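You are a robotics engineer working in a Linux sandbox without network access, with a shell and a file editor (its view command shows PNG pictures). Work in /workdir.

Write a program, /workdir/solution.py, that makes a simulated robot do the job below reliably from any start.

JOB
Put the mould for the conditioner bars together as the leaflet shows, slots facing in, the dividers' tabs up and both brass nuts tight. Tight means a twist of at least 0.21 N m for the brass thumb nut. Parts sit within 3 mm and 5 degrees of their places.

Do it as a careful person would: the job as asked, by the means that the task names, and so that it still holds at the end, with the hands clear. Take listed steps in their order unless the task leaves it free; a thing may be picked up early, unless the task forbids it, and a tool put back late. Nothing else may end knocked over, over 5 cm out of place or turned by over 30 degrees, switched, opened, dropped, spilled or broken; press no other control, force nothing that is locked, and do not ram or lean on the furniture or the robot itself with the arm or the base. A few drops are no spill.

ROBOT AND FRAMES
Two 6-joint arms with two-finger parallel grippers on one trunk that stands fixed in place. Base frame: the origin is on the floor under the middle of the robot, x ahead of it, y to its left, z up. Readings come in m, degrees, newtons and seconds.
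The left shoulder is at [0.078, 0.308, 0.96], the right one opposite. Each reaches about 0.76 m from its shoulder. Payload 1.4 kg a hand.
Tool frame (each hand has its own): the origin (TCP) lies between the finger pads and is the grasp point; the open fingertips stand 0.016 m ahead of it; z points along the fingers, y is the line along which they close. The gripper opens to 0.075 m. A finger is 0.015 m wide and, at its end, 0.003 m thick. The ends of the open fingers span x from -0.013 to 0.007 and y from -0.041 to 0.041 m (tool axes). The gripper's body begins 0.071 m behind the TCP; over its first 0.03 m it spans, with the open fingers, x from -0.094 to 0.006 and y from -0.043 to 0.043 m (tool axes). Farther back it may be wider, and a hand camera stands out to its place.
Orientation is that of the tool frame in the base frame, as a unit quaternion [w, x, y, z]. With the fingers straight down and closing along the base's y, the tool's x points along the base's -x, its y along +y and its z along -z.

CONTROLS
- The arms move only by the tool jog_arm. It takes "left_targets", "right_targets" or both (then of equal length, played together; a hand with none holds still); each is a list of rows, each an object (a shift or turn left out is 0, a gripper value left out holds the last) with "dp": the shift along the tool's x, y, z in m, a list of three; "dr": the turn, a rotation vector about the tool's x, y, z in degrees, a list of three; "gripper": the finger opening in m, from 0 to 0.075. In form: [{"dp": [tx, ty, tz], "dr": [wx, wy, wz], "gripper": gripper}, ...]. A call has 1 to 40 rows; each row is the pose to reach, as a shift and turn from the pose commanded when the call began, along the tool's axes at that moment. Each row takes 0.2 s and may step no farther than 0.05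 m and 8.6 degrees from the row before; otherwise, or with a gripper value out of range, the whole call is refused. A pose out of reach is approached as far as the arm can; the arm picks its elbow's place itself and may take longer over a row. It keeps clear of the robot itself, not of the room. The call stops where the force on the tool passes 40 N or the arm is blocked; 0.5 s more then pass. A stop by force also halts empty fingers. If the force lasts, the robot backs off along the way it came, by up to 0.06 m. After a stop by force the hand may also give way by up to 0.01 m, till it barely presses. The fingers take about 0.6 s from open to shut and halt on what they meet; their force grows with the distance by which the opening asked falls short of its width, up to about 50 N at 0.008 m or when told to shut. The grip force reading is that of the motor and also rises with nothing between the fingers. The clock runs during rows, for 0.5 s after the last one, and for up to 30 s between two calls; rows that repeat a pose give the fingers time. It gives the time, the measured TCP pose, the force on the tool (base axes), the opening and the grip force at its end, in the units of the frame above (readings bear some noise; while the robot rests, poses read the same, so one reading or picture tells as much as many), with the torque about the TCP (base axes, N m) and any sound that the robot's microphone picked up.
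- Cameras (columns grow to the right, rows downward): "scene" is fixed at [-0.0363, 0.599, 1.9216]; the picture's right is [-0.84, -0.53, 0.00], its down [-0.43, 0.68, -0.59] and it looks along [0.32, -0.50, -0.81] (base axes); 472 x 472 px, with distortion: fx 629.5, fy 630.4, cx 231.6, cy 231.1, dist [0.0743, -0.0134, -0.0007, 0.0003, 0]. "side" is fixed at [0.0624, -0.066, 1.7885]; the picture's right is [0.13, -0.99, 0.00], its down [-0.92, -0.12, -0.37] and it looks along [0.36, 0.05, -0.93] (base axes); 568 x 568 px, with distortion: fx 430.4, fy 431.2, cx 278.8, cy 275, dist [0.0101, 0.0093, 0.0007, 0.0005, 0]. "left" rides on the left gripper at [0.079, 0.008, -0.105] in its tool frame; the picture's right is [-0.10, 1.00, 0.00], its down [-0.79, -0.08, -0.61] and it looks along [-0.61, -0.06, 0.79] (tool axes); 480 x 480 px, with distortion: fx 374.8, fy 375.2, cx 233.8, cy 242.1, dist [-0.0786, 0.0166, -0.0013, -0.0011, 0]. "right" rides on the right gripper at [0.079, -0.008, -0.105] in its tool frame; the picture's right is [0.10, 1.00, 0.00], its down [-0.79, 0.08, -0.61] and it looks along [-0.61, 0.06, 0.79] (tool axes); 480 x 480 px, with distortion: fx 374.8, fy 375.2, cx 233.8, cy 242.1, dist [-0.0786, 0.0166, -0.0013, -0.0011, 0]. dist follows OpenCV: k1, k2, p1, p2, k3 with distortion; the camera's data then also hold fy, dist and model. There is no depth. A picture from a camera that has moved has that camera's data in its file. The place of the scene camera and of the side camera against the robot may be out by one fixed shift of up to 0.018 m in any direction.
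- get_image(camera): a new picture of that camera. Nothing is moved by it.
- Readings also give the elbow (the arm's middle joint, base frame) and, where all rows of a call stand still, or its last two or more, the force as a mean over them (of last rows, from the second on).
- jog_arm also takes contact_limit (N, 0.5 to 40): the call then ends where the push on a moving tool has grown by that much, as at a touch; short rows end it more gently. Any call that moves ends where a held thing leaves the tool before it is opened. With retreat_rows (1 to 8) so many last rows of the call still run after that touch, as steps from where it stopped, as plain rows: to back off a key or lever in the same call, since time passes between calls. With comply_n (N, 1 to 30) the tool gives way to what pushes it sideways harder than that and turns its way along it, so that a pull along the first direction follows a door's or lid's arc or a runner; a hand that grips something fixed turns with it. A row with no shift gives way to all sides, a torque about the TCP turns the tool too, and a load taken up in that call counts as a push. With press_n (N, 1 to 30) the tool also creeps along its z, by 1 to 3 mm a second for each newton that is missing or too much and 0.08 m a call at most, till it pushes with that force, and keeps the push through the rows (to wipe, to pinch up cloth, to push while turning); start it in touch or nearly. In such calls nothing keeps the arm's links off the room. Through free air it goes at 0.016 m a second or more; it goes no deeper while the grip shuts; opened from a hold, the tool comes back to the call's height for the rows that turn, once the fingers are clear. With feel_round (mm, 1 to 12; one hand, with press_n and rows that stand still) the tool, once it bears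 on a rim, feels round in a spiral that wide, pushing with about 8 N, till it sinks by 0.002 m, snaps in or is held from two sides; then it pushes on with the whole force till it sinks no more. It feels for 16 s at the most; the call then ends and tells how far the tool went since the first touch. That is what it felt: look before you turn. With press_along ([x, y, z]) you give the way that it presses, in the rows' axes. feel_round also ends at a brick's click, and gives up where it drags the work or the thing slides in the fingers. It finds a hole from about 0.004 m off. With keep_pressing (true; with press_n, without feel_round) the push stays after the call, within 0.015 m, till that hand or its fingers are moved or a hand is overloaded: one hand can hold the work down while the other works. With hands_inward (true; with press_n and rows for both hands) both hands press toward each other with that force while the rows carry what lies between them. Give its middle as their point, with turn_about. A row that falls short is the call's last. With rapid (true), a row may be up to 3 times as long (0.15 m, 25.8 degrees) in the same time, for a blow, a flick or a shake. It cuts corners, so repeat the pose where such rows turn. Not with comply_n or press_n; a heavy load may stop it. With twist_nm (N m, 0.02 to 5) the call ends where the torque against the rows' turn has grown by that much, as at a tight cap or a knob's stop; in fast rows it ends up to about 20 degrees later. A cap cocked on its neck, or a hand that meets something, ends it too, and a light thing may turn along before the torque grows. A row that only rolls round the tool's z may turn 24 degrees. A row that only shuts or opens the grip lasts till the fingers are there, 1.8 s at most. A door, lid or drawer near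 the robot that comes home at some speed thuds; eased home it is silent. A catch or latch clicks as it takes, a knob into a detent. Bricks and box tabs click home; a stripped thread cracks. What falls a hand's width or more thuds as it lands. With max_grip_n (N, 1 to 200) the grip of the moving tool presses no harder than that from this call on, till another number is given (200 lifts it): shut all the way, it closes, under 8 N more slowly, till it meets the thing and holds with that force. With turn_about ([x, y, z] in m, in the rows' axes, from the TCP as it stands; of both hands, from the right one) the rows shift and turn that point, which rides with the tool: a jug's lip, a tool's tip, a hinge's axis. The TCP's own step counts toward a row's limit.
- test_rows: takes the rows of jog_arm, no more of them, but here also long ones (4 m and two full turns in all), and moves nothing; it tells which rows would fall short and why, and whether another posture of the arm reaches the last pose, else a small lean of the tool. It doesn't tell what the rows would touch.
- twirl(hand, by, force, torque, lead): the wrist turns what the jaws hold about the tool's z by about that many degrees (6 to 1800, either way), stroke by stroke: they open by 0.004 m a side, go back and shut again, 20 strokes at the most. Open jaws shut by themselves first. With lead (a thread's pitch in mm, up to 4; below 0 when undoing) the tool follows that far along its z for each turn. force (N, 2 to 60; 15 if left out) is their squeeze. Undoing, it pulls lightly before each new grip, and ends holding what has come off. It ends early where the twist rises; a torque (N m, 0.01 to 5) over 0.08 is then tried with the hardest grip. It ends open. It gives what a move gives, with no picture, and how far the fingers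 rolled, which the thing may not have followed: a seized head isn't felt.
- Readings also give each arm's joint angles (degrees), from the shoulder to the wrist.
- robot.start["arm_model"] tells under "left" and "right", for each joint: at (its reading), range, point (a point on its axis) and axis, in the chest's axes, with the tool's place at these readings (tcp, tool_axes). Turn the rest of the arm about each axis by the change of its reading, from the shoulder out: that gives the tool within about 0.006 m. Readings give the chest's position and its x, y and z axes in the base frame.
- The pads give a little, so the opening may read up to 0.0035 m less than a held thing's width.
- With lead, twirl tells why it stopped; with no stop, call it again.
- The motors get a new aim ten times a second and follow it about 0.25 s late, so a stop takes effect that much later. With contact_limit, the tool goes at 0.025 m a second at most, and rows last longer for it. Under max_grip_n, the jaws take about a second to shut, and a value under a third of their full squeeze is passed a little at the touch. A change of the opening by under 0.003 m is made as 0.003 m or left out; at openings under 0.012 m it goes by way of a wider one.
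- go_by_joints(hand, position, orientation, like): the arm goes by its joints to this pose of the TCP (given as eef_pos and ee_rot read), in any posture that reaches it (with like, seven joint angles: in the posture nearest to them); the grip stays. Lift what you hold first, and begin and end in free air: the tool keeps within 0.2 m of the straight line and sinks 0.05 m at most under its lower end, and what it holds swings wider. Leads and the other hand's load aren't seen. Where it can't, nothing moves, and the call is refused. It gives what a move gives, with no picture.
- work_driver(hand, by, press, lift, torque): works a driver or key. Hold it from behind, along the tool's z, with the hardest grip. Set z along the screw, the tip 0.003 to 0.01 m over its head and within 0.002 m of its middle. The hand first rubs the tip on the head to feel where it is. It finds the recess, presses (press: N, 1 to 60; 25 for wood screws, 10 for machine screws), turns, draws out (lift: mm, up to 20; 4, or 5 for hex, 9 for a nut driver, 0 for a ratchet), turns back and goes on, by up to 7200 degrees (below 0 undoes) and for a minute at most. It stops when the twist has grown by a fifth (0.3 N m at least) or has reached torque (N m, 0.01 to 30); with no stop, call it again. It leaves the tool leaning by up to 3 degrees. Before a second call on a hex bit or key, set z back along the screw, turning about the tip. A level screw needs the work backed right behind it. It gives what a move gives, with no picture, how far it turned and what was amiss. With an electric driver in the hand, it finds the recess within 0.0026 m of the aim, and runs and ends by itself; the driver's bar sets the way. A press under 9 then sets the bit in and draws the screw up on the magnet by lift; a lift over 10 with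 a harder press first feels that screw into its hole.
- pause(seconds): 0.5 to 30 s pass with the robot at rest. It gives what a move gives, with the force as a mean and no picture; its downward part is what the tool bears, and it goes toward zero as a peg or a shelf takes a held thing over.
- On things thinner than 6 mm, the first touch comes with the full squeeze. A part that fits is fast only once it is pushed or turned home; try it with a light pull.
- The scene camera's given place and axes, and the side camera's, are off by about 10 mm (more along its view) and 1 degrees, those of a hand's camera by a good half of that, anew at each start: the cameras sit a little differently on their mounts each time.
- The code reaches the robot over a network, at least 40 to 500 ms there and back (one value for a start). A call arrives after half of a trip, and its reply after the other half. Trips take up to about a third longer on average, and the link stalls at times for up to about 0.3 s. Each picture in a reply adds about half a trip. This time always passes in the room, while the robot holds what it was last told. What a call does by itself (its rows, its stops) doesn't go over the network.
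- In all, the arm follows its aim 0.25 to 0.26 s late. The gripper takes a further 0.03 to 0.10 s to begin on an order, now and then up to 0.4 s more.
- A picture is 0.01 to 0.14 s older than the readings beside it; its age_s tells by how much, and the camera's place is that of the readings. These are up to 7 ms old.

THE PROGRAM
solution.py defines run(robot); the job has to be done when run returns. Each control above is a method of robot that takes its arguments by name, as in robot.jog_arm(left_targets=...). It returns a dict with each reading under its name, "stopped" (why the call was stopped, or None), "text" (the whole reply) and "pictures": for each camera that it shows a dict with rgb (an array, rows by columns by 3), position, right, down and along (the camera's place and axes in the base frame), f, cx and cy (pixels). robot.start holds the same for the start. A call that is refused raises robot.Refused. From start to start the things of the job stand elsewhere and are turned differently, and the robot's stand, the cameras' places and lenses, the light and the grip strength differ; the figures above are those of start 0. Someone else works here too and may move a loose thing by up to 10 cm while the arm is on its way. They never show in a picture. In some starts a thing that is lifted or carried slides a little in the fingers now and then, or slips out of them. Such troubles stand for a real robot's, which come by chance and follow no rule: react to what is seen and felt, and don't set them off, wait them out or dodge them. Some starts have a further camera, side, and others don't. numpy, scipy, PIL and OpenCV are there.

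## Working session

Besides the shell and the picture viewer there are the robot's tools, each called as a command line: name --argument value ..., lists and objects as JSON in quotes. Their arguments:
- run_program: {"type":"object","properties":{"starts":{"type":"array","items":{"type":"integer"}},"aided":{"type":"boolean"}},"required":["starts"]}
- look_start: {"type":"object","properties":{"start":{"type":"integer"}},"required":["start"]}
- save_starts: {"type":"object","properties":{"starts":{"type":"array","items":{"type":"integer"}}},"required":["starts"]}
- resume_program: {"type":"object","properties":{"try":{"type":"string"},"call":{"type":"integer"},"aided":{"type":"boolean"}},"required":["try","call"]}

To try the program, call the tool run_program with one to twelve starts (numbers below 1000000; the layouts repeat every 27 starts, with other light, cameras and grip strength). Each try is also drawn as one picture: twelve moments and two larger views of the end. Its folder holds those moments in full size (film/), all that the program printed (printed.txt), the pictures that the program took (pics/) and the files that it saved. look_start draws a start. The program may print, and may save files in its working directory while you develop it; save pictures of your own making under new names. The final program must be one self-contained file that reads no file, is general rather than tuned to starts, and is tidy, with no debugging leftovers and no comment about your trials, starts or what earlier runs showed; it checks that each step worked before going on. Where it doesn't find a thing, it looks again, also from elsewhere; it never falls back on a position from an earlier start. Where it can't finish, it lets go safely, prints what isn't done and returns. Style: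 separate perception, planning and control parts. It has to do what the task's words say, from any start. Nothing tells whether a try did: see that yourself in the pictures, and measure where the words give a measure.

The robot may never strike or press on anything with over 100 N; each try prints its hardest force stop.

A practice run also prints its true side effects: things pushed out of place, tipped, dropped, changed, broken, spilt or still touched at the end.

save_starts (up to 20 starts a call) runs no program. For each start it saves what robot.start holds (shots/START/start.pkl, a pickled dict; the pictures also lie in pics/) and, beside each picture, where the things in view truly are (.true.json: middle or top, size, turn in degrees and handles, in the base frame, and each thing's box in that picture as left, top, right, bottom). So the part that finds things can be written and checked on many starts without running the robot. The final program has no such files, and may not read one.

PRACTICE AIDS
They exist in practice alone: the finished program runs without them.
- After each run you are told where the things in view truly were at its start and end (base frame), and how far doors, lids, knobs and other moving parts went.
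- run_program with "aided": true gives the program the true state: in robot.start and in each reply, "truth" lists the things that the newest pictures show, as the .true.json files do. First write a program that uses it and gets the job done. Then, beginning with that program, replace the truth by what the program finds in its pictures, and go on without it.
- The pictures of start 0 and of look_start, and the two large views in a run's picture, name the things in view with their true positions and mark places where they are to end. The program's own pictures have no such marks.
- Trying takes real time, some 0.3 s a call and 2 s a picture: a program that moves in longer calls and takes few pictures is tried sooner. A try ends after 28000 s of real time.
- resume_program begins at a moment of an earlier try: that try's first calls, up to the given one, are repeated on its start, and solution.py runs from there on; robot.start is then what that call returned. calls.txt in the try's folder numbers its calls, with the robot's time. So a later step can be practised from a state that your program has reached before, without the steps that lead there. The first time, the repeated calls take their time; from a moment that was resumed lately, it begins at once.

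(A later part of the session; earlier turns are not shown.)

```bash
cd /workdir && cat src/a_geometry.py src/b_shapes.py
```

```text
"""Assembles the mould for the conditioner bars as its leaflet shows.

The file has four parts:
  models      the shapes of the parts and of the gripper, and the arm's kinematics;
  perception  fits those shapes to the hand cameras' pictures and keeps one joint
              estimate of the parts' poses and of the errors of arms and cameras;
  planning    picks a place for the base, grasps, regrasps and collision-free paths;
  control     moves the soft arms, and carries out and checks the leaflet's steps.
Lengths are in metres and angles in radians unless a name or comment says otherwise.
A pose is a 4 x 4 matrix.
"""
import itertools
from dataclasses import dataclass, field

import cv2
import numpy as np
from scipy.spatial import ConvexHull
from scipy.spatial.transform import Rotation

MM = 1e-3
DEG = np.pi / 180
X, Y, Z = np.eye(3)
HANDS = ("left", "right")
RANDOM = np.random.default_rng(0)


# ======================================================================================
# Models: geometry
# ======================================================================================

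def rot(vector):
    """Rotation matrix of a rotation vector."""
    return cv2.Rodrigues(np.asarray(vector, float))[0]


def rotvec(matrix):
    return Rotation.from_matrix(matrix[..., :3, :3]).as_rotvec()


def turns(axis, angles):
    """Rotation matrices about coordinate axis 0, 1 or 2, one for each angle."""
    angles = np.asarray(angles, float)
    i, j = (axis + 1) % 3, (axis + 2) % 3
    out = np.zeros(angles.shape + (3, 3))
    out[..., axis, axis] = 1
    out[..., i, i] = out[..., j, j] = np.cos(angles)
    out[..., j, i] = np.sin(angles)
    out[..., i, j] = -out[..., j, i]
    return out


def pose(position=(0, 0, 0), rotation=np.eye(3)):
    """Pose, or array of poses, from positions and rotation matrices."""
    position, rotation = np.asarray(position, float), np.asarray(rotation, float)
    out = np.zeros(np.broadcast_shapes(position.shape[:-1], rotation.shape[:-2]) + (4, 4))
    out[..., :3, :3], out[..., :3, 3], out[..., 3, 3] = rotation, position, 1
    return out


def inverse(frame):
    back = np.swapaxes(frame[..., :3, :3], -1, -2)
    return pose(-(back @ frame[..., :3, 3:])[..., 0], back)


def carry(frame, points):
    """Points (n x 3) of a frame, or of each of many frames, in the frame's parent."""
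    return points @ np.swapaxes(frame[..., :3, :3], -1, -2) + frame[..., None, :3, 3]


def shifted(frame, offset):
    """The pose moved by an offset along its parent's axes."""
    return pose(frame[..., :3, 3] + offset, frame[..., :3, :3])


def twisted(frame, twist):
    """The pose shifted, and turned about its origin, along its parent's axes."""
    return pose(frame[:3, 3] + twist[:3], rot(twist[3:]) @ frame[:3, :3])


def twist_between(start, end):
    """The twist that takes one pose to another."""
    return np.r_[end[:3, 3] - start[:3, 3], rotvec(end[:3, :3] @ start[:3, :3].T)]


def length(vectors):
    return np.linalg.norm(vectors, axis=-1)


def unit(vectors):
    return vectors / np.maximum(length(vectors), 1e-12)[..., None]


def skew(v):
    return np.array([[0, -v[2], v[1]], [v[2], 0, -v[0]], [-v[1], v[0], 0]])


def heading(frame):
    """Direction of a frame's x axis, seen from above."""
    return np.arctan2(frame[1, 0], frame[0, 0])


def wrap(angle, period=2 * np.pi):
    return (angle + period / 2) % period - period / 2
# ======================================================================================
# Models: shapes of the parts and of the gripper (their tables are in millimetres)
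# ======================================================================================

TABLE_Z = 0.740
BOARD_Z = 0.748

FEET, SLAB_TOP = 2.0, 20.0
FLOOR_TOP = SLAB_TOP + 8.0
STUD_X, STUD_TOP = 103.0, 95.0
GROOVE_Y = 36.5
SIDE_HEIGHT = 55.0
SLOT_PITCH, WIDE_SLOT_X = 24.0, 75.5
NARROW_SLOT, WIDE_SLOT, SLOT_DEPTH = 3.6, 10.6, 4.7
BAR_THICK, LIP_DEPTH = 10.0, 9.0
COLLAR_HEIGHT, NUT_HEIGHT = 8.0, 20.0


class Solid:
    """A convex piece of a shape."""

    def __init__(self, corners_mm, material):
        self.corners = np.array(corners_mm, float) * MM
        self.material = material
        self.planes = np.unique(ConvexHull(self.corners).equations.round(7) + 0.0, axis=0)
        self.centre = (self.corners.min(0) + self.corners.max(0)) / 2
        self.radius = length(self.corners - self.centre).max()

    def depth(self, points):
        """Signed distance to the nearest face plane; negative inside."""
        return (points @ self.planes[:, :3].T + self.planes[:, 3]).max(-1)

    def edges(self):
        """Each edge as its two ends and the normals of the faces that meet in it."""
        on_face = abs(self.corners @ self.planes[:, :3].T + self.planes[:, 3]) < 1e-6
        for i, j in itertools.combinations(range(len(self.planes)), 2):
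            shared = self.corners[on_face[:, i] & on_face[:, j]]
            if len(shared) > 1:
                along = shared @ np.cross(self.planes[i, :3], self.planes[j, :3])
                yield (shared[along.argmin()], shared[along.argmax()],
                       self.planes[i, :3], self.planes[j, :3])

    def faces(self):
        """Each face as a fan of triangles."""
        return self.corners[ConvexHull(self.corners).simplices]


class Shape:
    """A union of solids, with points along its edges and on its faces.

    A hole is given as its centre, its radius and the sign of its face's normal along z.
    """

    def __init__(self, name, material, solids, holes=(), spacing=2 * MM):
        self.name, self.material, self.solids = name, material, solids
        self.corners = np.vstack([solid.corners for solid in solids])
        self.low, self.high = self.corners.min(0), self.corners.max(0)
        self.centre = (self.low + self.high) / 2
        self.radius = length(self.corners - self.centre).max()
        rows = [row for solid in solids for row in self._edge_points(solid, spacing)]
        for centre, radius, sign in holes:
            ring = turns(2, np.arange(0, 360, 20) * DEG)
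            rows.append(np.c_[(ring @ X * radius + centre) * MM, ring @ Y,
                              np.tile(sign * Z, (len(ring), 2))])
        self.points, self.tangents, self.normals_a, self.normals_b = np.split(
            np.vstack(rows), 4, axis=1)
        self.skin = self._skin_points(2 * spacing)

    def depth(self, points):
        return np.min([solid.depth(points) for solid in self.solids], axis=0)

    def _edge_points(self, solid, spacing):
        """Points on a solid's edges, without those where another solid continues it."""
        for start, end, normal_a, normal_b in solid.edges():
            count = int(length(end - start) / spacing + 0.3)
            if not count:
                continue
            points = start + np.outer((np.arange(count) + 0.5) / count, end - start)
            tangent = unit(end - start)
            angles = (np.arange(24) + 0.37) * 15 * DEG
            ring = 0.2 * MM * (np.outer(np.cos(angles), normal_a)
                               + np.outer(np.sin(angles), np.cross(tangent, normal_a)))
            around = points[:, None] + ring
            filled = (self.depth(around) < 0).sum(1)
            alike = np.any([other.depth(around) < 0 for other in self.solids
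                            if other.material == solid.material], axis=0).sum(1)
            own = (solid.depth(around) < 0).sum(1)
            keep = (filled < 24) & ((alike != 12) | (own == 12))
            yield np.c_[points, np.tile(np.r_[tangent, normal_a, normal_b], (count, 1))][keep]

    def _skin_points(self, spacing):
        """Points spread evenly over the outer faces."""
        triangles = np.vstack([solid.faces() for solid in self.solids])
        spans = triangles[:, 1:] - triangles[:, :1]
        areas = length(np.cross(spans[:, 0], spans[:, 1])) / 2
        count = int(areas.sum() / spacing ** 2) + 1
        chosen = np.searchsorted(np.cumsum(areas), (np.arange(count) + 0.5) / count * areas.sum())
        weights = np.outer(np.arange(count), [0.754877666, 0.569840291]) % 1
        weights = np.where(weights.sum(1, keepdims=True) > 1, 1 - weights, weights)
        points = triangles[chosen, 0] + np.einsum("nk,nkd->nd", weights, spans[chosen])
        return points[self.depth(points) > -0.01 * MM]


def block(xs, ys, zs):
    return list(itertools.product(xs, ys, zs))


def disc(radius, zs, x=0.0, facets=20):
    angles = np.arange(facets) * 2 * np.pi / facets
    return [(x + radius * np.cos(a), radius * np.sin(a), z) for a in angles for z in zs]


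def base_shape():
    """Origin on the table under the middle; x along the studs."""
    top = SLAB_TOP
    solids = [Solid(block((-130, 130), (-62, 62), (FEET, top)), "granite"),
              Solid(block((-5, 5), (-5, 5), (0, FEET)), "dark"),
              Solid(block((-121, 121), (-29, 29), (top, top + 5.3))
                    + block((-121, 121), (-27.6, 27.6), (FLOOR_TOP,)), "white")]
    for s in (-1, 1):
        solids += [
            Solid(block((-129.2, 129.2), (44 * s, 52.7 * s), (top, top + 8))
                  + block((-129.2, 129.2), (45.8 * s, 50.8 * s), (top + 11.2,)), "white"),
            Solid(block((121.2 * s, 129.2 * s), (-44, 44), (top, top + 8))
                  + block((123.4 * s, 127.3 * s), (-44, 44), (top + 11.2,)), "white"),
            Solid(disc(4, (FLOOR_TOP, STUD_TOP), STUD_X * s, 16), "steel")]
    return Shape("base", "granite", solids, spacing=3 * MM)


def side_shape():
    """Origin under the middle; x along its length; the slots open toward +y."""
    slots = ([(-WIDE_SLOT_X, WIDE_SLOT)] + [(k * SLOT_PITCH, NARROW_SLOT) for k in range(-2, 3)]
             + [(WIDE_SLOT_X, WIDE_SLOT)])
    bounds = [-120] + [x + s * width / 2 for x, width in slots for s in (-1, 1)] + [120]
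    root = 7 - SLOT_DEPTH
    solids = [Solid(block((-120, 120), (-7, root), (0, SIDE_HEIGHT)), "brown")]
    for low, high in zip(bounds[::2], bounds[1::2]):
        crown = (low + 1.2 * (low > -120), high - 1.2 * (high < 120))
        solids.append(Solid(block((low, high), (root, 7), (0, SIDE_HEIGHT - 3))
                            + block(crown, (root, 7), (SIDE_HEIGHT,)), "brown"))
    return Shape("side", "brown", solids)


def plate(half_thickness):
    faces = (-half_thickness, half_thickness)
    return block((-33.5, 33.5), faces, (2, 47)) + block((-31.5, 31.5), faces, (0,))


def wall_shape():
    """Origin under the middle; x along its width."""
    return Shape("end wall", "green", [Solid(plate(5), "green")])


def divider_shape():
    """Origin under the middle; x along its width; the tab points toward +z."""
    tab = block((-17, 17), (-1.5, 1.5), (47, 68)) + block((-14, 14), (-1.5, 1.5), (71,))
    return Shape("divider", "pink", [Solid(plate(1.5), "pink"), Solid(tab, "pink")])


def bar_shape():
    """Origin in the hole at the underside; x along its length; the lips point down."""
    solids = [Solid(block((-52.2, 52.2), (-17, 17), (0, BAR_THICK)), "dark")]
    for s in (-1, 1):
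        solids.append(Solid(block((43.9 * s, 52.2 * s), (-17, 17), (-5.5, 0))
                            + block((45.8 * s, 50.2 * s), (-17, 17), (-LIP_DEPTH,)), "dark"))
    return Shape("clamp bar", "dark", solids, [((0, 0, BAR_THICK), 4.7, 1), ((0, 0, 0), 4.7, -1)])


def nut_shape():
    """Origin under the collar; the head lies toward +z."""
    solids = [Solid(disc(14, (COLLAR_HEIGHT, NUT_HEIGHT), facets=24), "brass"),
              Solid(disc(8, (0, COLLAR_HEIGHT)), "brass")]
    return Shape("nut", "brass", solids, [((0, 0, NUT_HEIGHT), 4.1, 1), ((0, 0, 0), 4.1, -1)],
                 spacing=1.6 * MM)


BASE, SIDE, WALL = base_shape(), side_shape(), wall_shape()
DIVIDER, BAR, NUT = divider_shape(), bar_shape(), nut_shape()
HOLDER = Shape("holder", "board", [Solid(block((-30, 30), (2 * s, 7.5 * s), (0, 14)), "board")
                                   for s in (-1, 1)])

# The finger on the tool's +y side, with y counted from its gripping face.
# Its silhouette in the hand camera runs through these corners.
FINGER_OUTLINE = np.array([(-54.54, 2.32, -41.32), (-6.21, -0.42, 13.88), (6.25, 0.11, 14.48),
                           (8.42, 1.66, 12.23), (8.55, 6.41, -15.27), (7.7, 22.7, -52.0)])
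FINGER_TIP = [(6.3, 0, 16.4), (8.4, 1.7, 14.2), (-6.2, 0, 16), (-6.2, 1.7, 14.2),
              (8.5, 6.4, -13.3), (6.3, 0, -13.3), (-31.8, 0.7, -13.3), (-31.8, 3, -13.3)]
FINGER_ROOT = FINGER_TIP[4:] + [(7.4, 25, -55), (7.4, 25, -71), (6.3, 0, -71), (-68, 2, -55),
                                (-68, 2, -71), (-68, 8, -55), (-68, 8, -71)]
FINGERS = [Shape("finger", "dark", [Solid(np.array(piece) * (1, s, 1), "dark")
                                    for piece in (FINGER_TIP, FINGER_ROOT)]) for s in (-1, 1)]
PALM = Shape("palm", "dark", [Solid(block((-94, 8), (-50, 50), (-110, -63)), "dark")],
             spacing=5 * MM)


# ======================================================================================
# Models: kinematics of an arm
# ======================================================================================

JOINT_LOW = np.array([-120, -88, 32, -88, 2, -118]) * DEG
JOINT_HIGH = np.array([120, 118, 175, 88, 178, 118]) * DEG
UPPER_ARM, FOREARM, WRIST_LINK = 0.264, np.array([0.245, 0, 0.06]), 0.074
TCP_FROM_WRIST = np.array([0.044, 0, 0.1662])
TOOL_AXES = np.array([[0, 0, 1.0], [0, 1, 0], [-1, 0, 0]])
# The weights, in N, of upper arm, forearm, wrist and hand that each joint bears.
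LINK_WEIGHTS = np.array([12.0, 10, 5, 7]) * (np.arange(6)[:, None] <= (1, 2, 3, 5))


class Kinematics:
    """One arm; the left one is the mirror image of the right one."""

    def __init__(self, hand):
        self.sign = 1.0 if hand == "right" else -1.0
        self.origin = np.array([0.06, -0.3 * self.sign, 0.96])
        self.limits = np.array([JOINT_LOW, JOINT_HIGH])

    def chain(self, q):
        """The tool's pose, and each joint's axis and a point on it."""
        s = self.sign
        slew = turns(2, s * q[..., 0])
        upper = slew @ turns(1, q[..., 1])
        fore = upper @ turns(1, q[..., 2] - np.pi / 2)
        link = fore @ turns(1, q[..., 3])
        hand = link @ turns(2, -s * (q[..., 4] - np.pi / 2)) @ turns(0, s * q[..., 5]) @ TOOL_AXES
        shoulder = self.origin + 0.02 * slew[..., 0]
        elbow = shoulder + UPPER_ARM * upper[..., 2]
        pitch = elbow + fore @ FOREARM
        wrist = pitch + WRIST_LINK * link[..., 0]
        axes = [s * slew[..., 2], slew[..., 1], slew[..., 1], slew[..., 1],
                -s * link[..., 2], s * hand[..., 2]]
        points = [self.origin + 0 * shoulder, shoulder, elbow, pitch, wrist, wrist]
        return pose(wrist + hand @ TCP_FROM_WRIST, hand), np.stack(axes, -2), np.stack(points, -2)

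    def tool(self, q):
        return self.chain(q)[0]

    def solve(self, tool):
        """Joint angles for a tool pose, or for each of many; the elbow's is 0 out of reach."""
        wrist = tool[..., :3, 3] - tool[..., :3, :3] @ TCP_FROM_WRIST - self.origin
        slew = np.arctan2(wrist[..., 1], wrist[..., 0])
        local = turns(2, -slew) @ tool[..., :3, :3]
        pitch = np.arctan2(-local[..., 2, 2], local[..., 0, 2])
        swing = np.arcsin(np.clip(local[..., 1, 2], -1, 1))
        x = length(wrist[..., :2]) - 0.02 - WRIST_LINK * np.cos(pitch)
        z = wrist[..., 2] + WRIST_LINK * np.sin(pitch)
        l1, l2, crank = UPPER_ARM, length(FOREARM), np.arctan2(FOREARM[2], FOREARM[0])
        cosine = (x * x + z * z - l1 * l1 - l2 * l2) / (2 * l1 * l2)
        bend = np.arccos(np.clip(cosine, -1, 1))
        shoulder = np.arctan2(x, z) - np.arctan2(l2 * np.sin(bend), l1 + l2 * np.cos(bend))
        elbow = bend + crank
        roll = turns(2, -swing) @ turns(1, -pitch) @ local
        return np.stack([self.sign * slew, shoulder, np.where(cosine < 1, elbow, 0),
                         pitch - shoulder - elbow + np.pi / 2, np.pi / 2 - self.sign * swing,
                         self.sign * np.arctan2(roll[..., 2, 1], roll[..., 1, 1])], -1)

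    def gravity_torque(self, q):
        """Rough torque of the links' weight about each joint, in N m."""
        tool, axes, points = self.chain(q)
        centres = np.array([(points[1] + points[2]) / 2, (points[2] + points[3]) / 2, points[4],
                            0.55 * points[4] + 0.45 * tool[:3, 3]])
        levers = LINK_WEIGHTS @ centres - LINK_WEIGHTS.sum(1, keepdims=True) * points
        return axes[:, 1] * levers[:, 0] - axes[:, 0] * levers[:, 1]

    def room(self, q):
        """Distance to the nearest joint limit; negative outside."""
        return np.minimum(q - self.limits[0], self.limits[1] - q).min(-1)
```

```bash
cd /workdir && cat src/d_estimate.py src/h_arm.py
```

```text
# ======================================================================================
# Perception: the joint estimate of arms, cameras and parts
# ======================================================================================

PLAY = np.array([0.16, 0.1, 0.1, 0.1, 0.15, 0.12]) * DEG
JOINT_NOISE = np.array([0.07, 0.1, 0.1, 0.12, 0.12, 0.12]) * DEG
PICTURE_SLOTS = 30


def nominal_eye(hand):
    """A hand camera's designed pose in its tool frame."""
    eye = pose((0.0793, -0.0079, -0.1045), rot(np.array([-30.55, -27.75, 81.12]) * DEG))
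    if hand == "left":
        eye = np.diag([1.0, -1, 1, 1]) @ eye @ np.diag([-1.0, 1, 1, 1])
    return eye


def spread(shift, turn):
    """Covariance of a twist from standard deviations in millimetres and degrees."""
    return np.diag(np.r_[np.broadcast_to(shift, 3) * MM, np.broadcast_to(turn, 3) * DEG] ** 2)


def error_prior(kinematics):
    """Mean and covariance of an arm's joint offsets, its flex and the shift of its stand.

    Together they turn the tool by degrees, but hardly shift it in the middle of its reach.
    """
    joints = np.array([0, 30, 82, 68, 90, 0]) * DEG
    tool, axes, points = kinematics.chain(joints)
    lever = np.cross(axes, tool[:3, 3] - points).T
    mix = np.vstack([np.eye(12), -np.hstack([lever, lever * kinematics.gravity_torque(joints)])])
    mean = np.array([0, -1.5, 0, 0, 0, 0, 0, 0.1, 0.03, 0.3, 0.2, 0]) * DEG
    doubt = np.array([0.9, 1.4, 2, 4.2, 2, 3.3, 1e-3, 0.07, 0.07, 0.3, 0.4, 0.3]) * DEG
    return mix @ mean, mix * doubt ** 2 @ mix.T + np.diag([0] * 12 + [(2.5 * MM) ** 2] * 3)


def lever_matrix(offset):
    """Takes a twist about one point to the same twist about that point plus an offset."""
    return np.block([[np.eye(3), -skew(offset)], [np.zeros((3, 3)), np.eye(3)]])


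def both(rotation):
    """Turns a twist."""
    return np.kron(np.eye(2), rotation[:3, :3])


@dataclass(eq=False)
class Body:
    """A part. Its pose is kept in its parent's frame: the room (None), a hand or the base."""
    shape: Shape
    frame: np.ndarray
    block: slice
    parent: object = None
    in_holder: bool = False
    seat: np.ndarray = None     # its place on the base, once it has been put there


class ArmState:
    """What is known of one arm. Its slices point into the estimate's state."""

    def __init__(self, hand, grow):
        self.nominal = Kinematics(hand)     # for joint angles as read
        self.kinematics = Kinematics(hand)  # for true joint angles
        self.eye = nominal_eye(hand)
        self.mount = grow(spread(6, 0.7))
        first = grow(*error_prior(self.nominal)[::-1]).start
        self.offsets, self.flex = slice(first, first + 6), slice(first + 6, first + 12)
        self.stand = slice(first + 12, first + 15)
        self.play = grow(np.diag(PLAY / 2) ** 2, PLAY)
        self.noise = grow(np.diag(JOINT_NOISE) ** 2)
        self.joints, self.lag, self.opening = None, np.zeros(6), 0.075
        self.whites, self.shifts = [], []


class Estimate:
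    """An extended Kalman filter over the arms' errors, the camera mounts and the parts.

    A joint's true angle is its reading plus an offset, flex under the arm's weight, play
    that trails its last motion, and a rest that changes as it moves. Each of the latest
    pictures keeps its own copy of that rest. An arm's stand may be shifted, too.
    """

    def __init__(self):
        self.values, self.covariance = np.zeros(0), np.zeros((0, 0))
        self.bodies, self.spare_blocks, self.taken = [], [], 0
        self.arms = {hand: ArmState(hand, self._grow) for hand in HANDS}
        self.slots = [self._grow(np.zeros((6, 6))) for _ in range(PICTURE_SLOTS)]
        self._correct(0 * self.values)

    def _grow(self, covariance, mean=0.0):
        start, size = len(self.values), len(covariance)
        self.values = np.r_[self.values, mean + np.zeros(size)]
        self.covariance = np.pad(self.covariance, (0, size))
        self.covariance[start:, start:] = covariance
        return slice(start, start + size)

    def _restate(self, block, jacobian, added):
        """Makes a block a linear function of the state, plus noise."""
        rows = jacobian @ self.covariance
        self.covariance[block], self.covariance[:, block] = rows, rows.T
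        self.covariance[block, block] = rows @ jacobian.T + added

    def _select(self, block, matrix=np.eye(6)):
        out = np.zeros((6, len(self.values)))
        out[:, block] = matrix
        return out

    # ---- arms and cameras

    def note_joints(self, hand, joints):
        """Follows an arm to new readings of its joints."""
        arm = self.arms[hand]
        if arm.joints is not None:
            change = joints - arm.joints
            arm.lag = np.clip(arm.lag - np.where(abs(change) > 0.1 * DEG, change, 0) / PLAY, -1, 1)
            kept = np.exp(-abs(change) / (3 * DEG) - length(change) / (30 * DEG))
            self.values[arm.noise] *= kept
            self._restate(arm.noise, self._select(arm.noise, np.diag(kept)),
                          np.diag((1 - kept ** 2) * JOINT_NOISE ** 2))
        arm.joints = joints

    def joint_errors(self, hand, joints, lag, noise):
        arm, values = self.arms[hand], self.values
        return (values[arm.offsets] + values[arm.flex] * arm.kinematics.gravity_torque(joints)
                + values[arm.play] * lag + values[noise])

    def _tool(self, hand, picture=None, about=None):
        """A tool's true pose, now or at a picture, and its twist's Jacobian about a point."""
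        arm = self.arms[hand]
        joints, lag, noise = ((picture.joints, picture.lag, picture.slot)
                              if picture and picture.hand == hand else (arm.joints, arm.lag, arm.noise))
        tool, axes, points = arm.kinematics.chain(joints + self.joint_errors(hand, joints, lag, noise))
        if about is None:
            return tool, None
        screws = np.vstack([np.cross(axes, about - points).T, axes.T])
        jacobian = self._select(arm.offsets, screws) + self._select(noise, screws)
        jacobian[:, arm.flex] = screws * arm.kinematics.gravity_torque(joints)
        jacobian[:, arm.play] = screws * lag
        jacobian[:3, arm.stand] = np.eye(3)
        return tool, jacobian

    def tool(self, hand):
        return self._tool(hand)[0]

    def camera(self, picture):
        return self._tool(picture.hand, picture)[0] @ self.arms[picture.hand].eye

    def add_picture(self, hand, shot):
        """Makes a Picture of a camera's reply.

        Its place gives the joints afresh, but for a fixed shift against the arm's readings.
        """
        arm = self.arms[hand]
        given = pose(shot["position"], np.column_stack([shot["right"], shot["down"], shot["along"]]))
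        tool = given @ inverse(nominal_eye(hand))
        arm.shifts.append(arm.nominal.tool(arm.joints)[:3, 3] - tool[:3, 3])
        joints = arm.nominal.solve(shifted(tool, np.median(arm.shifts, 0)))
        if abs(joints - arm.joints).max() < 3 * DEG:
            self.note_joints(hand, joints)
        slot = self.slots[self.taken % PICTURE_SLOTS]
        self.taken += 1
        self.values[slot] = self.values[arm.noise]
        self._restate(slot, self._select(arm.noise), 0.1 * np.diag(JOINT_NOISE) ** 2)
        if len(arm.whites) < 12:
            arm.whites.append(white_samples(shot["rgb"]))
        whites = np.vstack(arm.whites + [[(0.04, -0.1)]])
        return Picture(shot, hand, arm.joints, arm.lag, arm.opening, slot, np.median(whites, 0))

    # ---- parts

    def _parent(self, parent, picture=None, about=None):
        if parent is None:
            return pose(), np.zeros((6, len(self.values)))
        if parent in HANDS:
            return self._tool(parent, picture, about)
        return self.where(parent), None if about is None else self._jacobian(parent, picture, about)

    def where(self, body, picture=None):
        """A part's pose in the room."""
        return self._parent(body.parent, picture)[0] @ body.frame

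    def _jacobian(self, body, picture, about):
        parent, jacobian = self._parent(body.parent, picture, about)
        own = lever_matrix(about - (parent @ body.frame)[:3, 3]) @ both(parent)
        return jacobian + self._select(body.block, own)

    def add_body(self, shape, frame, covariance):
        block = self.spare_blocks.pop() if self.spare_blocks else self._grow(covariance)
        body = Body(shape, frame, block)
        self.bodies.append(body)
        self.assume(body, None, frame, covariance)
        return body

    def forget(self, body):
        self.bodies.remove(body)
        self.spare_blocks.append(body.block)

    def assume(self, body, parent, frame, covariance):
        """Starts afresh with a part's pose in a parent's frame."""
        body.parent, body.frame = parent, frame
        self._restate(body.block, np.zeros((6, len(self.values))), covariance)

    def reparent(self, body, parent):
        """Lets a part ride with another parent from now on."""
        world = self.where(body)
        frame, jacobian = self._parent(parent, None, world[:3, 3])
        relative = both(frame).T @ (self._jacobian(body, None, world[:3, 3]) - jacobian)
        self._restate(body.block, relative, 0)
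        body.parent, body.frame = parent, inverse(frame) @ world

    def loosen(self, body, covariance):
        """Allows for a part having moved, along its parent's axes."""
        self.covariance[body.block, body.block] += covariance

    def _correct(self, change):
        self.values += change
        for arm in self.arms.values():
            arm.eye = twisted(arm.eye, change[arm.mount])
            arm.kinematics.origin = arm.nominal.origin + self.values[arm.stand]
            arm.kinematics.limits = arm.nominal.limits + self.values[arm.offsets]
        for body in self.bodies:
            body.frame = twisted(body.frame, change[body.block])

    def snapshot(self):
        """What restore needs to take back the measurements accepted from now on."""
        return (self.values.copy(), self.covariance.copy(), [arm.eye for arm in self.arms.values()],
                [(body, body.frame) for body in self.bodies])

    def restore(self, snapshot):
        self.values, self.covariance = snapshot[0].copy(), snapshot[1].copy()
        for arm, eye in zip(self.arms.values(), snapshot[2]):
            arm.eye = eye
        for body, frame in snapshot[3]:
            body.frame = frame
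        self._correct(0 * self.values)

    # ---- measurements

    def gripper(self, picture):
        """The fingers and the palm, with their poses in a picture's camera frame."""
        from_tool = inverse(self.arms[picture.hand].eye)
        return [(finger, from_tool @ pose(s * picture.opening / 2 * Y))
                for finger, s in zip(FINGERS, (-1, 1))] + [(PALM, from_tool)]

    def scenery(self, picture, without=None):
        """The gripper and the parts, with their poses in a picture's camera frame."""
        to_camera = inverse(self.camera(picture))
        placed = self.gripper(picture)
        for body in self.bodies:
            frame = to_camera @ self.where(body, picture)
            placed += [(body.shape, frame)] * (body is not without) + [(HOLDER, frame)] * body.in_holder
        return placed

    def relative(self, picture, body):
        """A part's pose in a picture's camera frame, and the Jacobian of its twist there.

        In place of a part, None stands for the camera's own tool.
        """
        arm = self.arms[picture.hand]
        tool = self._tool(picture.hand, picture)[0]
        camera = tool @ arm.eye
        world = self.where(body, picture) if body else tool
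        point = world[:3, 3]
        jacobian = -self._select(arm.mount, lever_matrix(point - camera[:3, 3]) @ both(tool))
        if body:
            jacobian += (self._jacobian(body, picture, point)
                         - self._tool(picture.hand, picture, point)[1])
        return inverse(camera) @ world, both(camera).T @ jacobian

    def _prior(self, jacobian):
        return jacobian @ self.covariance @ jacobian.T + spread(0.15, 0.1)

    def fit(self, picture, body, attempts=1):
        """Fits a part to a picture, without changing the estimate."""
        frame, jacobian = self.relative(picture, body)
        return fit_shape(picture, body.shape, frame, self._prior(jacobian),
                         self.scenery(picture, body), attempts)

    def fit_fingers(self, picture):
        frame, jacobian = self.relative(picture, None)
        return fit_outline(picture, "dark", lambda at: trace_fingers(picture, at), frame,
                           self._prior(jacobian))

    def accept(self, picture, body, fit):
        """Takes a fit into the estimate."""
        frame, jacobian = self.relative(picture, body)
        prior = self._prior(jacobian)
        gain = self.covariance @ jacobian.T @ np.linalg.inv(prior)
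        target = twisted(frame, jacobian @ gain @ twist_between(frame, fit.frame))
        self._correct(gain @ twist_between(frame, fit.frame))
        self._correct(gain @ twist_between(self.relative(picture, body)[0], target))
        posterior = np.linalg.solve(np.eye(6) + prior @ fit.information, prior)
        self.covariance -= gain @ (prior - posterior) @ gain.T
        self.covariance = (self.covariance + self.covariance.T) / 2
# ======================================================================================
# Control: one soft arm
# ======================================================================================

FRICTION = np.array([0.42, 1.3, 0.85, 0.85, 0.85, 0.85]) * DEG
SAG = np.array([0.08, 0.1, 0.35, 0, 0, 0]) * DEG
# How far each joint may miss a small step; the shoulder and the elbow stick and slip.
COARSENESS = np.array([0.08, 0.4, 0.5, 0.12, 0.12, 0.12]) * DEG
STIFFNESS = np.array([80.0, 70, 80, 14, 14, 14])    # N m per radian
WEIGHTS = {SIDE: 2.0, WALL: 0.35, DIVIDER: 0.12, BAR: 0.8, NUT: 0.7}    # N
SHOULDER = 1


class Trouble(Exception):
    """A step can't go on as planned."""


class Arm:
    """Moves an arm along joint paths. Each joint is led by the angle that its friction holds
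    back, which is learnt from where the moves end.

    Joint angles given to its methods are true ones, as the estimate has them.
    """

    def __init__(self, robot, hand, estimate):
        self.robot, self.hand, self.estimate = robot, hand, estimate
        self.state = estimate.arms[hand]
        self.kinematics, self.nominal = self.state.kinematics, self.state.nominal
        self.lead = np.stack([-SAG, FRICTION], 1)
        self.lead_doubt = np.array([np.diag([f, 0.3 * f]) ** 2 for f in FRICTION])
        self.grip, self.load = WIDE_OPEN, None
        self.read(robot.start)
        self.command = self.reading.copy()

    # ---- readings

    def read(self, reply):
        """Takes in a reply; the tool's place is read more finely than the joints."""
        joints = np.delete(reply[f"{self.hand}_joint angles"], 2) * DEG
        tool, axes, points = self.nominal.chain(joints)
        lever = np.cross(axes, tool[:3, 3] - points)
        miss = np.array(reply[f"{self.hand}_eef_pos"]) - tool[:3, 3]
        self.reading = joints + lever @ np.linalg.solve(lever.T @ lever + 0.01 * np.eye(3), miss)
        self.estimate.note_joints(self.hand, self.reading)
        self.state.opening = reply[f"{self.hand}_grip_width"]
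        self.reply = reply

    @property
    def joints(self):
        state = self.state
        return state.joints + self.estimate.joint_errors(self.hand, state.joints, state.lag, state.noise)

    @property
    def tool(self):
        return self.estimate.tool(self.hand)

    def picture(self):
        shot = self.robot.get_image(camera=self.hand)["pictures"][self.hand]
        return self.estimate.add_picture(self.hand, shot)

    # ---- commands

    def rows(self, commands):
        """jog_arm's rows that lead from the standing command through joint commands."""
        relative = inverse(self.nominal.tool(self.command)) @ self.nominal.tool(commands)
        return [{"dp": frame[:3, 3].tolist(), "dr": (rotvec(frame) / DEG).tolist(),
                 "gripper": float(self.grip)} for frame in relative]

    def send(self, commands, **options):
        """Plays joint commands, one to a row; steps too long for a row are divided."""
        steps, last = [], self.command
        for command in np.clip(commands, JOINT_LOW - 3 * DEG * (np.arange(6) == 2), JOINT_HIGH):
            twist = twist_between(*self.nominal.tool(np.array([last, command])))
            count = int(max(length(twist[:3]) / 0.045, length(twist[3:]) / (8 * DEG))) + 1
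            steps += list(np.linspace(last, command, count + 1)[1:])
            last = command
        for start in range(0, len(steps), 40):
            part = np.array(steps[start:start + 40])
            self.read(self.robot.jog_arm(**{f"{self.hand}_targets": self.rows(part)}, **options))
            self.command = part[-1]
            if self.reply["stopped"] or "out of reach" in self.reply["text"]:
                self.lose_command()
                return False
        return True

    def lose_command(self):
        """After a stop, the standing command is only known to lie near the readings."""
        self.command = self.reading.copy()
        self.lead_doubt[:, 0, 0] += FRICTION ** 2

    def anchor(self):
        """Makes the standing command known exactly; the hand must be in free air."""
        command = self.reading + self.offset(self.reading)
        tool = self.nominal.tool(command)
        self.read(self.robot.go_by_joints(
            hand=self.hand, position=tool[:3, 3].tolist(),
            orientation=np.roll(Rotation.from_matrix(tool[:3, :3]).as_quat(), 1).tolist(),
            like=np.insert(command / DEG, 2, 0).tolist()))
        self.command = command

    def offset(self, readings):
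        """What a command must add to hold the arm, with its load, at some readings."""
        if self.load is None:
            return self.lead[:, 0]
        tool, axes, points = self.nominal.chain(readings)
        centre = carry(tool @ self.load.frame, self.load.shape.centre[None])
        torques = np.cross(axes, centre - points)[..., 2] * WEIGHTS[self.load.shape]
        return self.lead[:, 0] + torques / STIFFNESS

    def as_read(self, path):
        """The readings at which the arm truly has these joint angles."""
        state = self.state
        steps = np.diff(np.vstack([self.joints, path]), axis=0)
        out, lag = [], state.lag
        for joints, step in zip(path, steps):
            lag = np.clip(lag - step / PLAY, -1, 1)
            reading = joints - self.estimate.values[state.offsets]
            out.append(joints - self.estimate.joint_errors(self.hand, reading, lag, state.noise))
        return np.array(out)

    def paced(self, goals, pace):
        """Readings along a path, at most pace metres apart, and closer at a long path's ends."""
        goals = np.vstack([self.state.joints, goals])
        tools = self.nominal.tool(goals)
        turn = length(rotvec(tools[1:, :3, :3] @ np.swapaxes(tools[:-1, :3, :3], 1, 2)))
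        steps = np.maximum(length(np.diff(tools[:, :3, 3], axis=0)), 0.3 * turn)
        travelled = np.r_[0, np.cumsum(steps + 1e-9)]
        count = int(travelled[-1] / pace) + 1
        marks = np.arange(count + 1.0)
        if count > 3:
            marks = np.sort(np.r_[marks, 0.4, count - 0.4])
        return np.array([np.interp(marks / count * travelled[-1], travelled, column)
                         for column in goals.T]).T

    def follow(self, path, pace=0.035, free=True, wait=2, extra=0.0):
        """Moves along a joint path, then eases the joints' drive; tells if nothing stopped it.

        A move that may end in a touch isn't free, and teaches nothing about friction.
        extra adds to the lead of the joints that move.
        """
        goals = self.paced(self.as_read(path), pace)
        drives = [np.zeros(6)]
        for step in np.diff(goals, axis=0):
            drives.append(np.clip(drives[-1] + step / (0.04 * DEG), -1, 1))
        rests = goals + self.offset(goals)
        commands = (rests + (self.lead[:, 1] + extra) * np.array(drives))[1:]
        for waypoint in goals[2:-2]:
            self.estimate.note_joints(self.hand, waypoint)
        done = self.send(np.vstack([commands, np.tile(commands[-1], (wait, 1)), rests[-1]]))
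        if done and free:
            self.learn(commands[-1], drives[-1], (self.reading - goals[0]) * drives[-1] > 0.15 * DEG)
        return done

    def learn(self, command, drive, moved):
        """Updates each moved joint's lead from how far it stayed behind its command."""
        misses = command - self.reading - self.offset(self.reading) - drive * self.lead[:, 1]
        for j in np.flatnonzero(moved & (abs(drive) == 1)):
            row = np.array([1, drive[j]])
            doubt = self.lead_doubt[j] + np.diag([0.04, 0.02]) ** 2 * DEG ** 2
            gain = doubt @ row / (row @ doubt @ row + (0.25 * FRICTION[j]) ** 2)
            self.lead[j] += gain * np.clip(misses[j], -2 * FRICTION[j], 2 * FRICTION[j])
            self.lead_doubt[j] = doubt - np.outer(gain, row @ doubt)

    def glide(self, tool, pace=0.012, **options):
        """Moves the tool along a straight line."""
        path = self.kinematics.solve(straight(self.tool, tool))
        if (self.kinematics.room(path) < -2 * DEG).any():
            raise Trouble("a place is out of reach")
        return self.follow(path, pace, **options)

    def correction(self, joints, miss, point, weights):
        """The change of the fewest and finest joints that takes back a weighted miss.

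        miss is the twist about a point that is wanted at these joint angles.
        """
        _, axes, points = self.kinematics.chain(joints)
        design = weights @ np.vstack([np.cross(axes, point - points).T, axes.T])
        best, best_cost = np.zeros(6), length(weights @ miss) ** 2
        for moving in list(itertools.product((False, True), repeat=6))[1:]:
            columns = design * moving
            change = np.linalg.solve(columns.T @ columns + np.eye(6) / (4 * DEG) ** 2,
                                     columns.T @ weights @ miss)
            cost = (length(weights @ miss - design @ change) ** 2 + ((columns * COARSENESS) ** 2).sum()
                    + (change ** 2).sum() / (4 * DEG) ** 2)
            if cost < best_cost:
                best, best_cost = change, cost
        return best

    def settle(self, aim, weights, tries=6):
        """Nudges the joints until a weighted miss is under 1; gives its last size.

        aim gives the joint angles, the twist wanted there and the point that it is about.
        """
        extra = np.zeros(6)
        for attempt in range(tries + 1):
            joints, miss, point = aim()
            change = self.correction(joints, miss, point, weights)
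            if length(weights @ miss) < 1 or attempt == tries or not change.any():
                return length(weights @ miss)
            before = self.reading
            if not self.follow((self.joints + change)[None], wait=1, extra=extra):
                raise Trouble("the arm was stopped")
            short = abs(change) - (self.reading - before) * np.sign(change)
            extra = np.where(short > 0.5 * abs(change), extra + np.minimum(short, 0.4 * FRICTION), 0)

    def settle_at(self, tool, weights, tries=4):
        return self.settle(lambda: (self.joints, twist_between(self.tool, tool), self.tool[:3, 3]),
                           weights, tries)

    def set_grip(self, opening, **options):
        """Moves only the fingers."""
        self.grip = opening
        self.send(np.array([self.command] * 2), **options)
```

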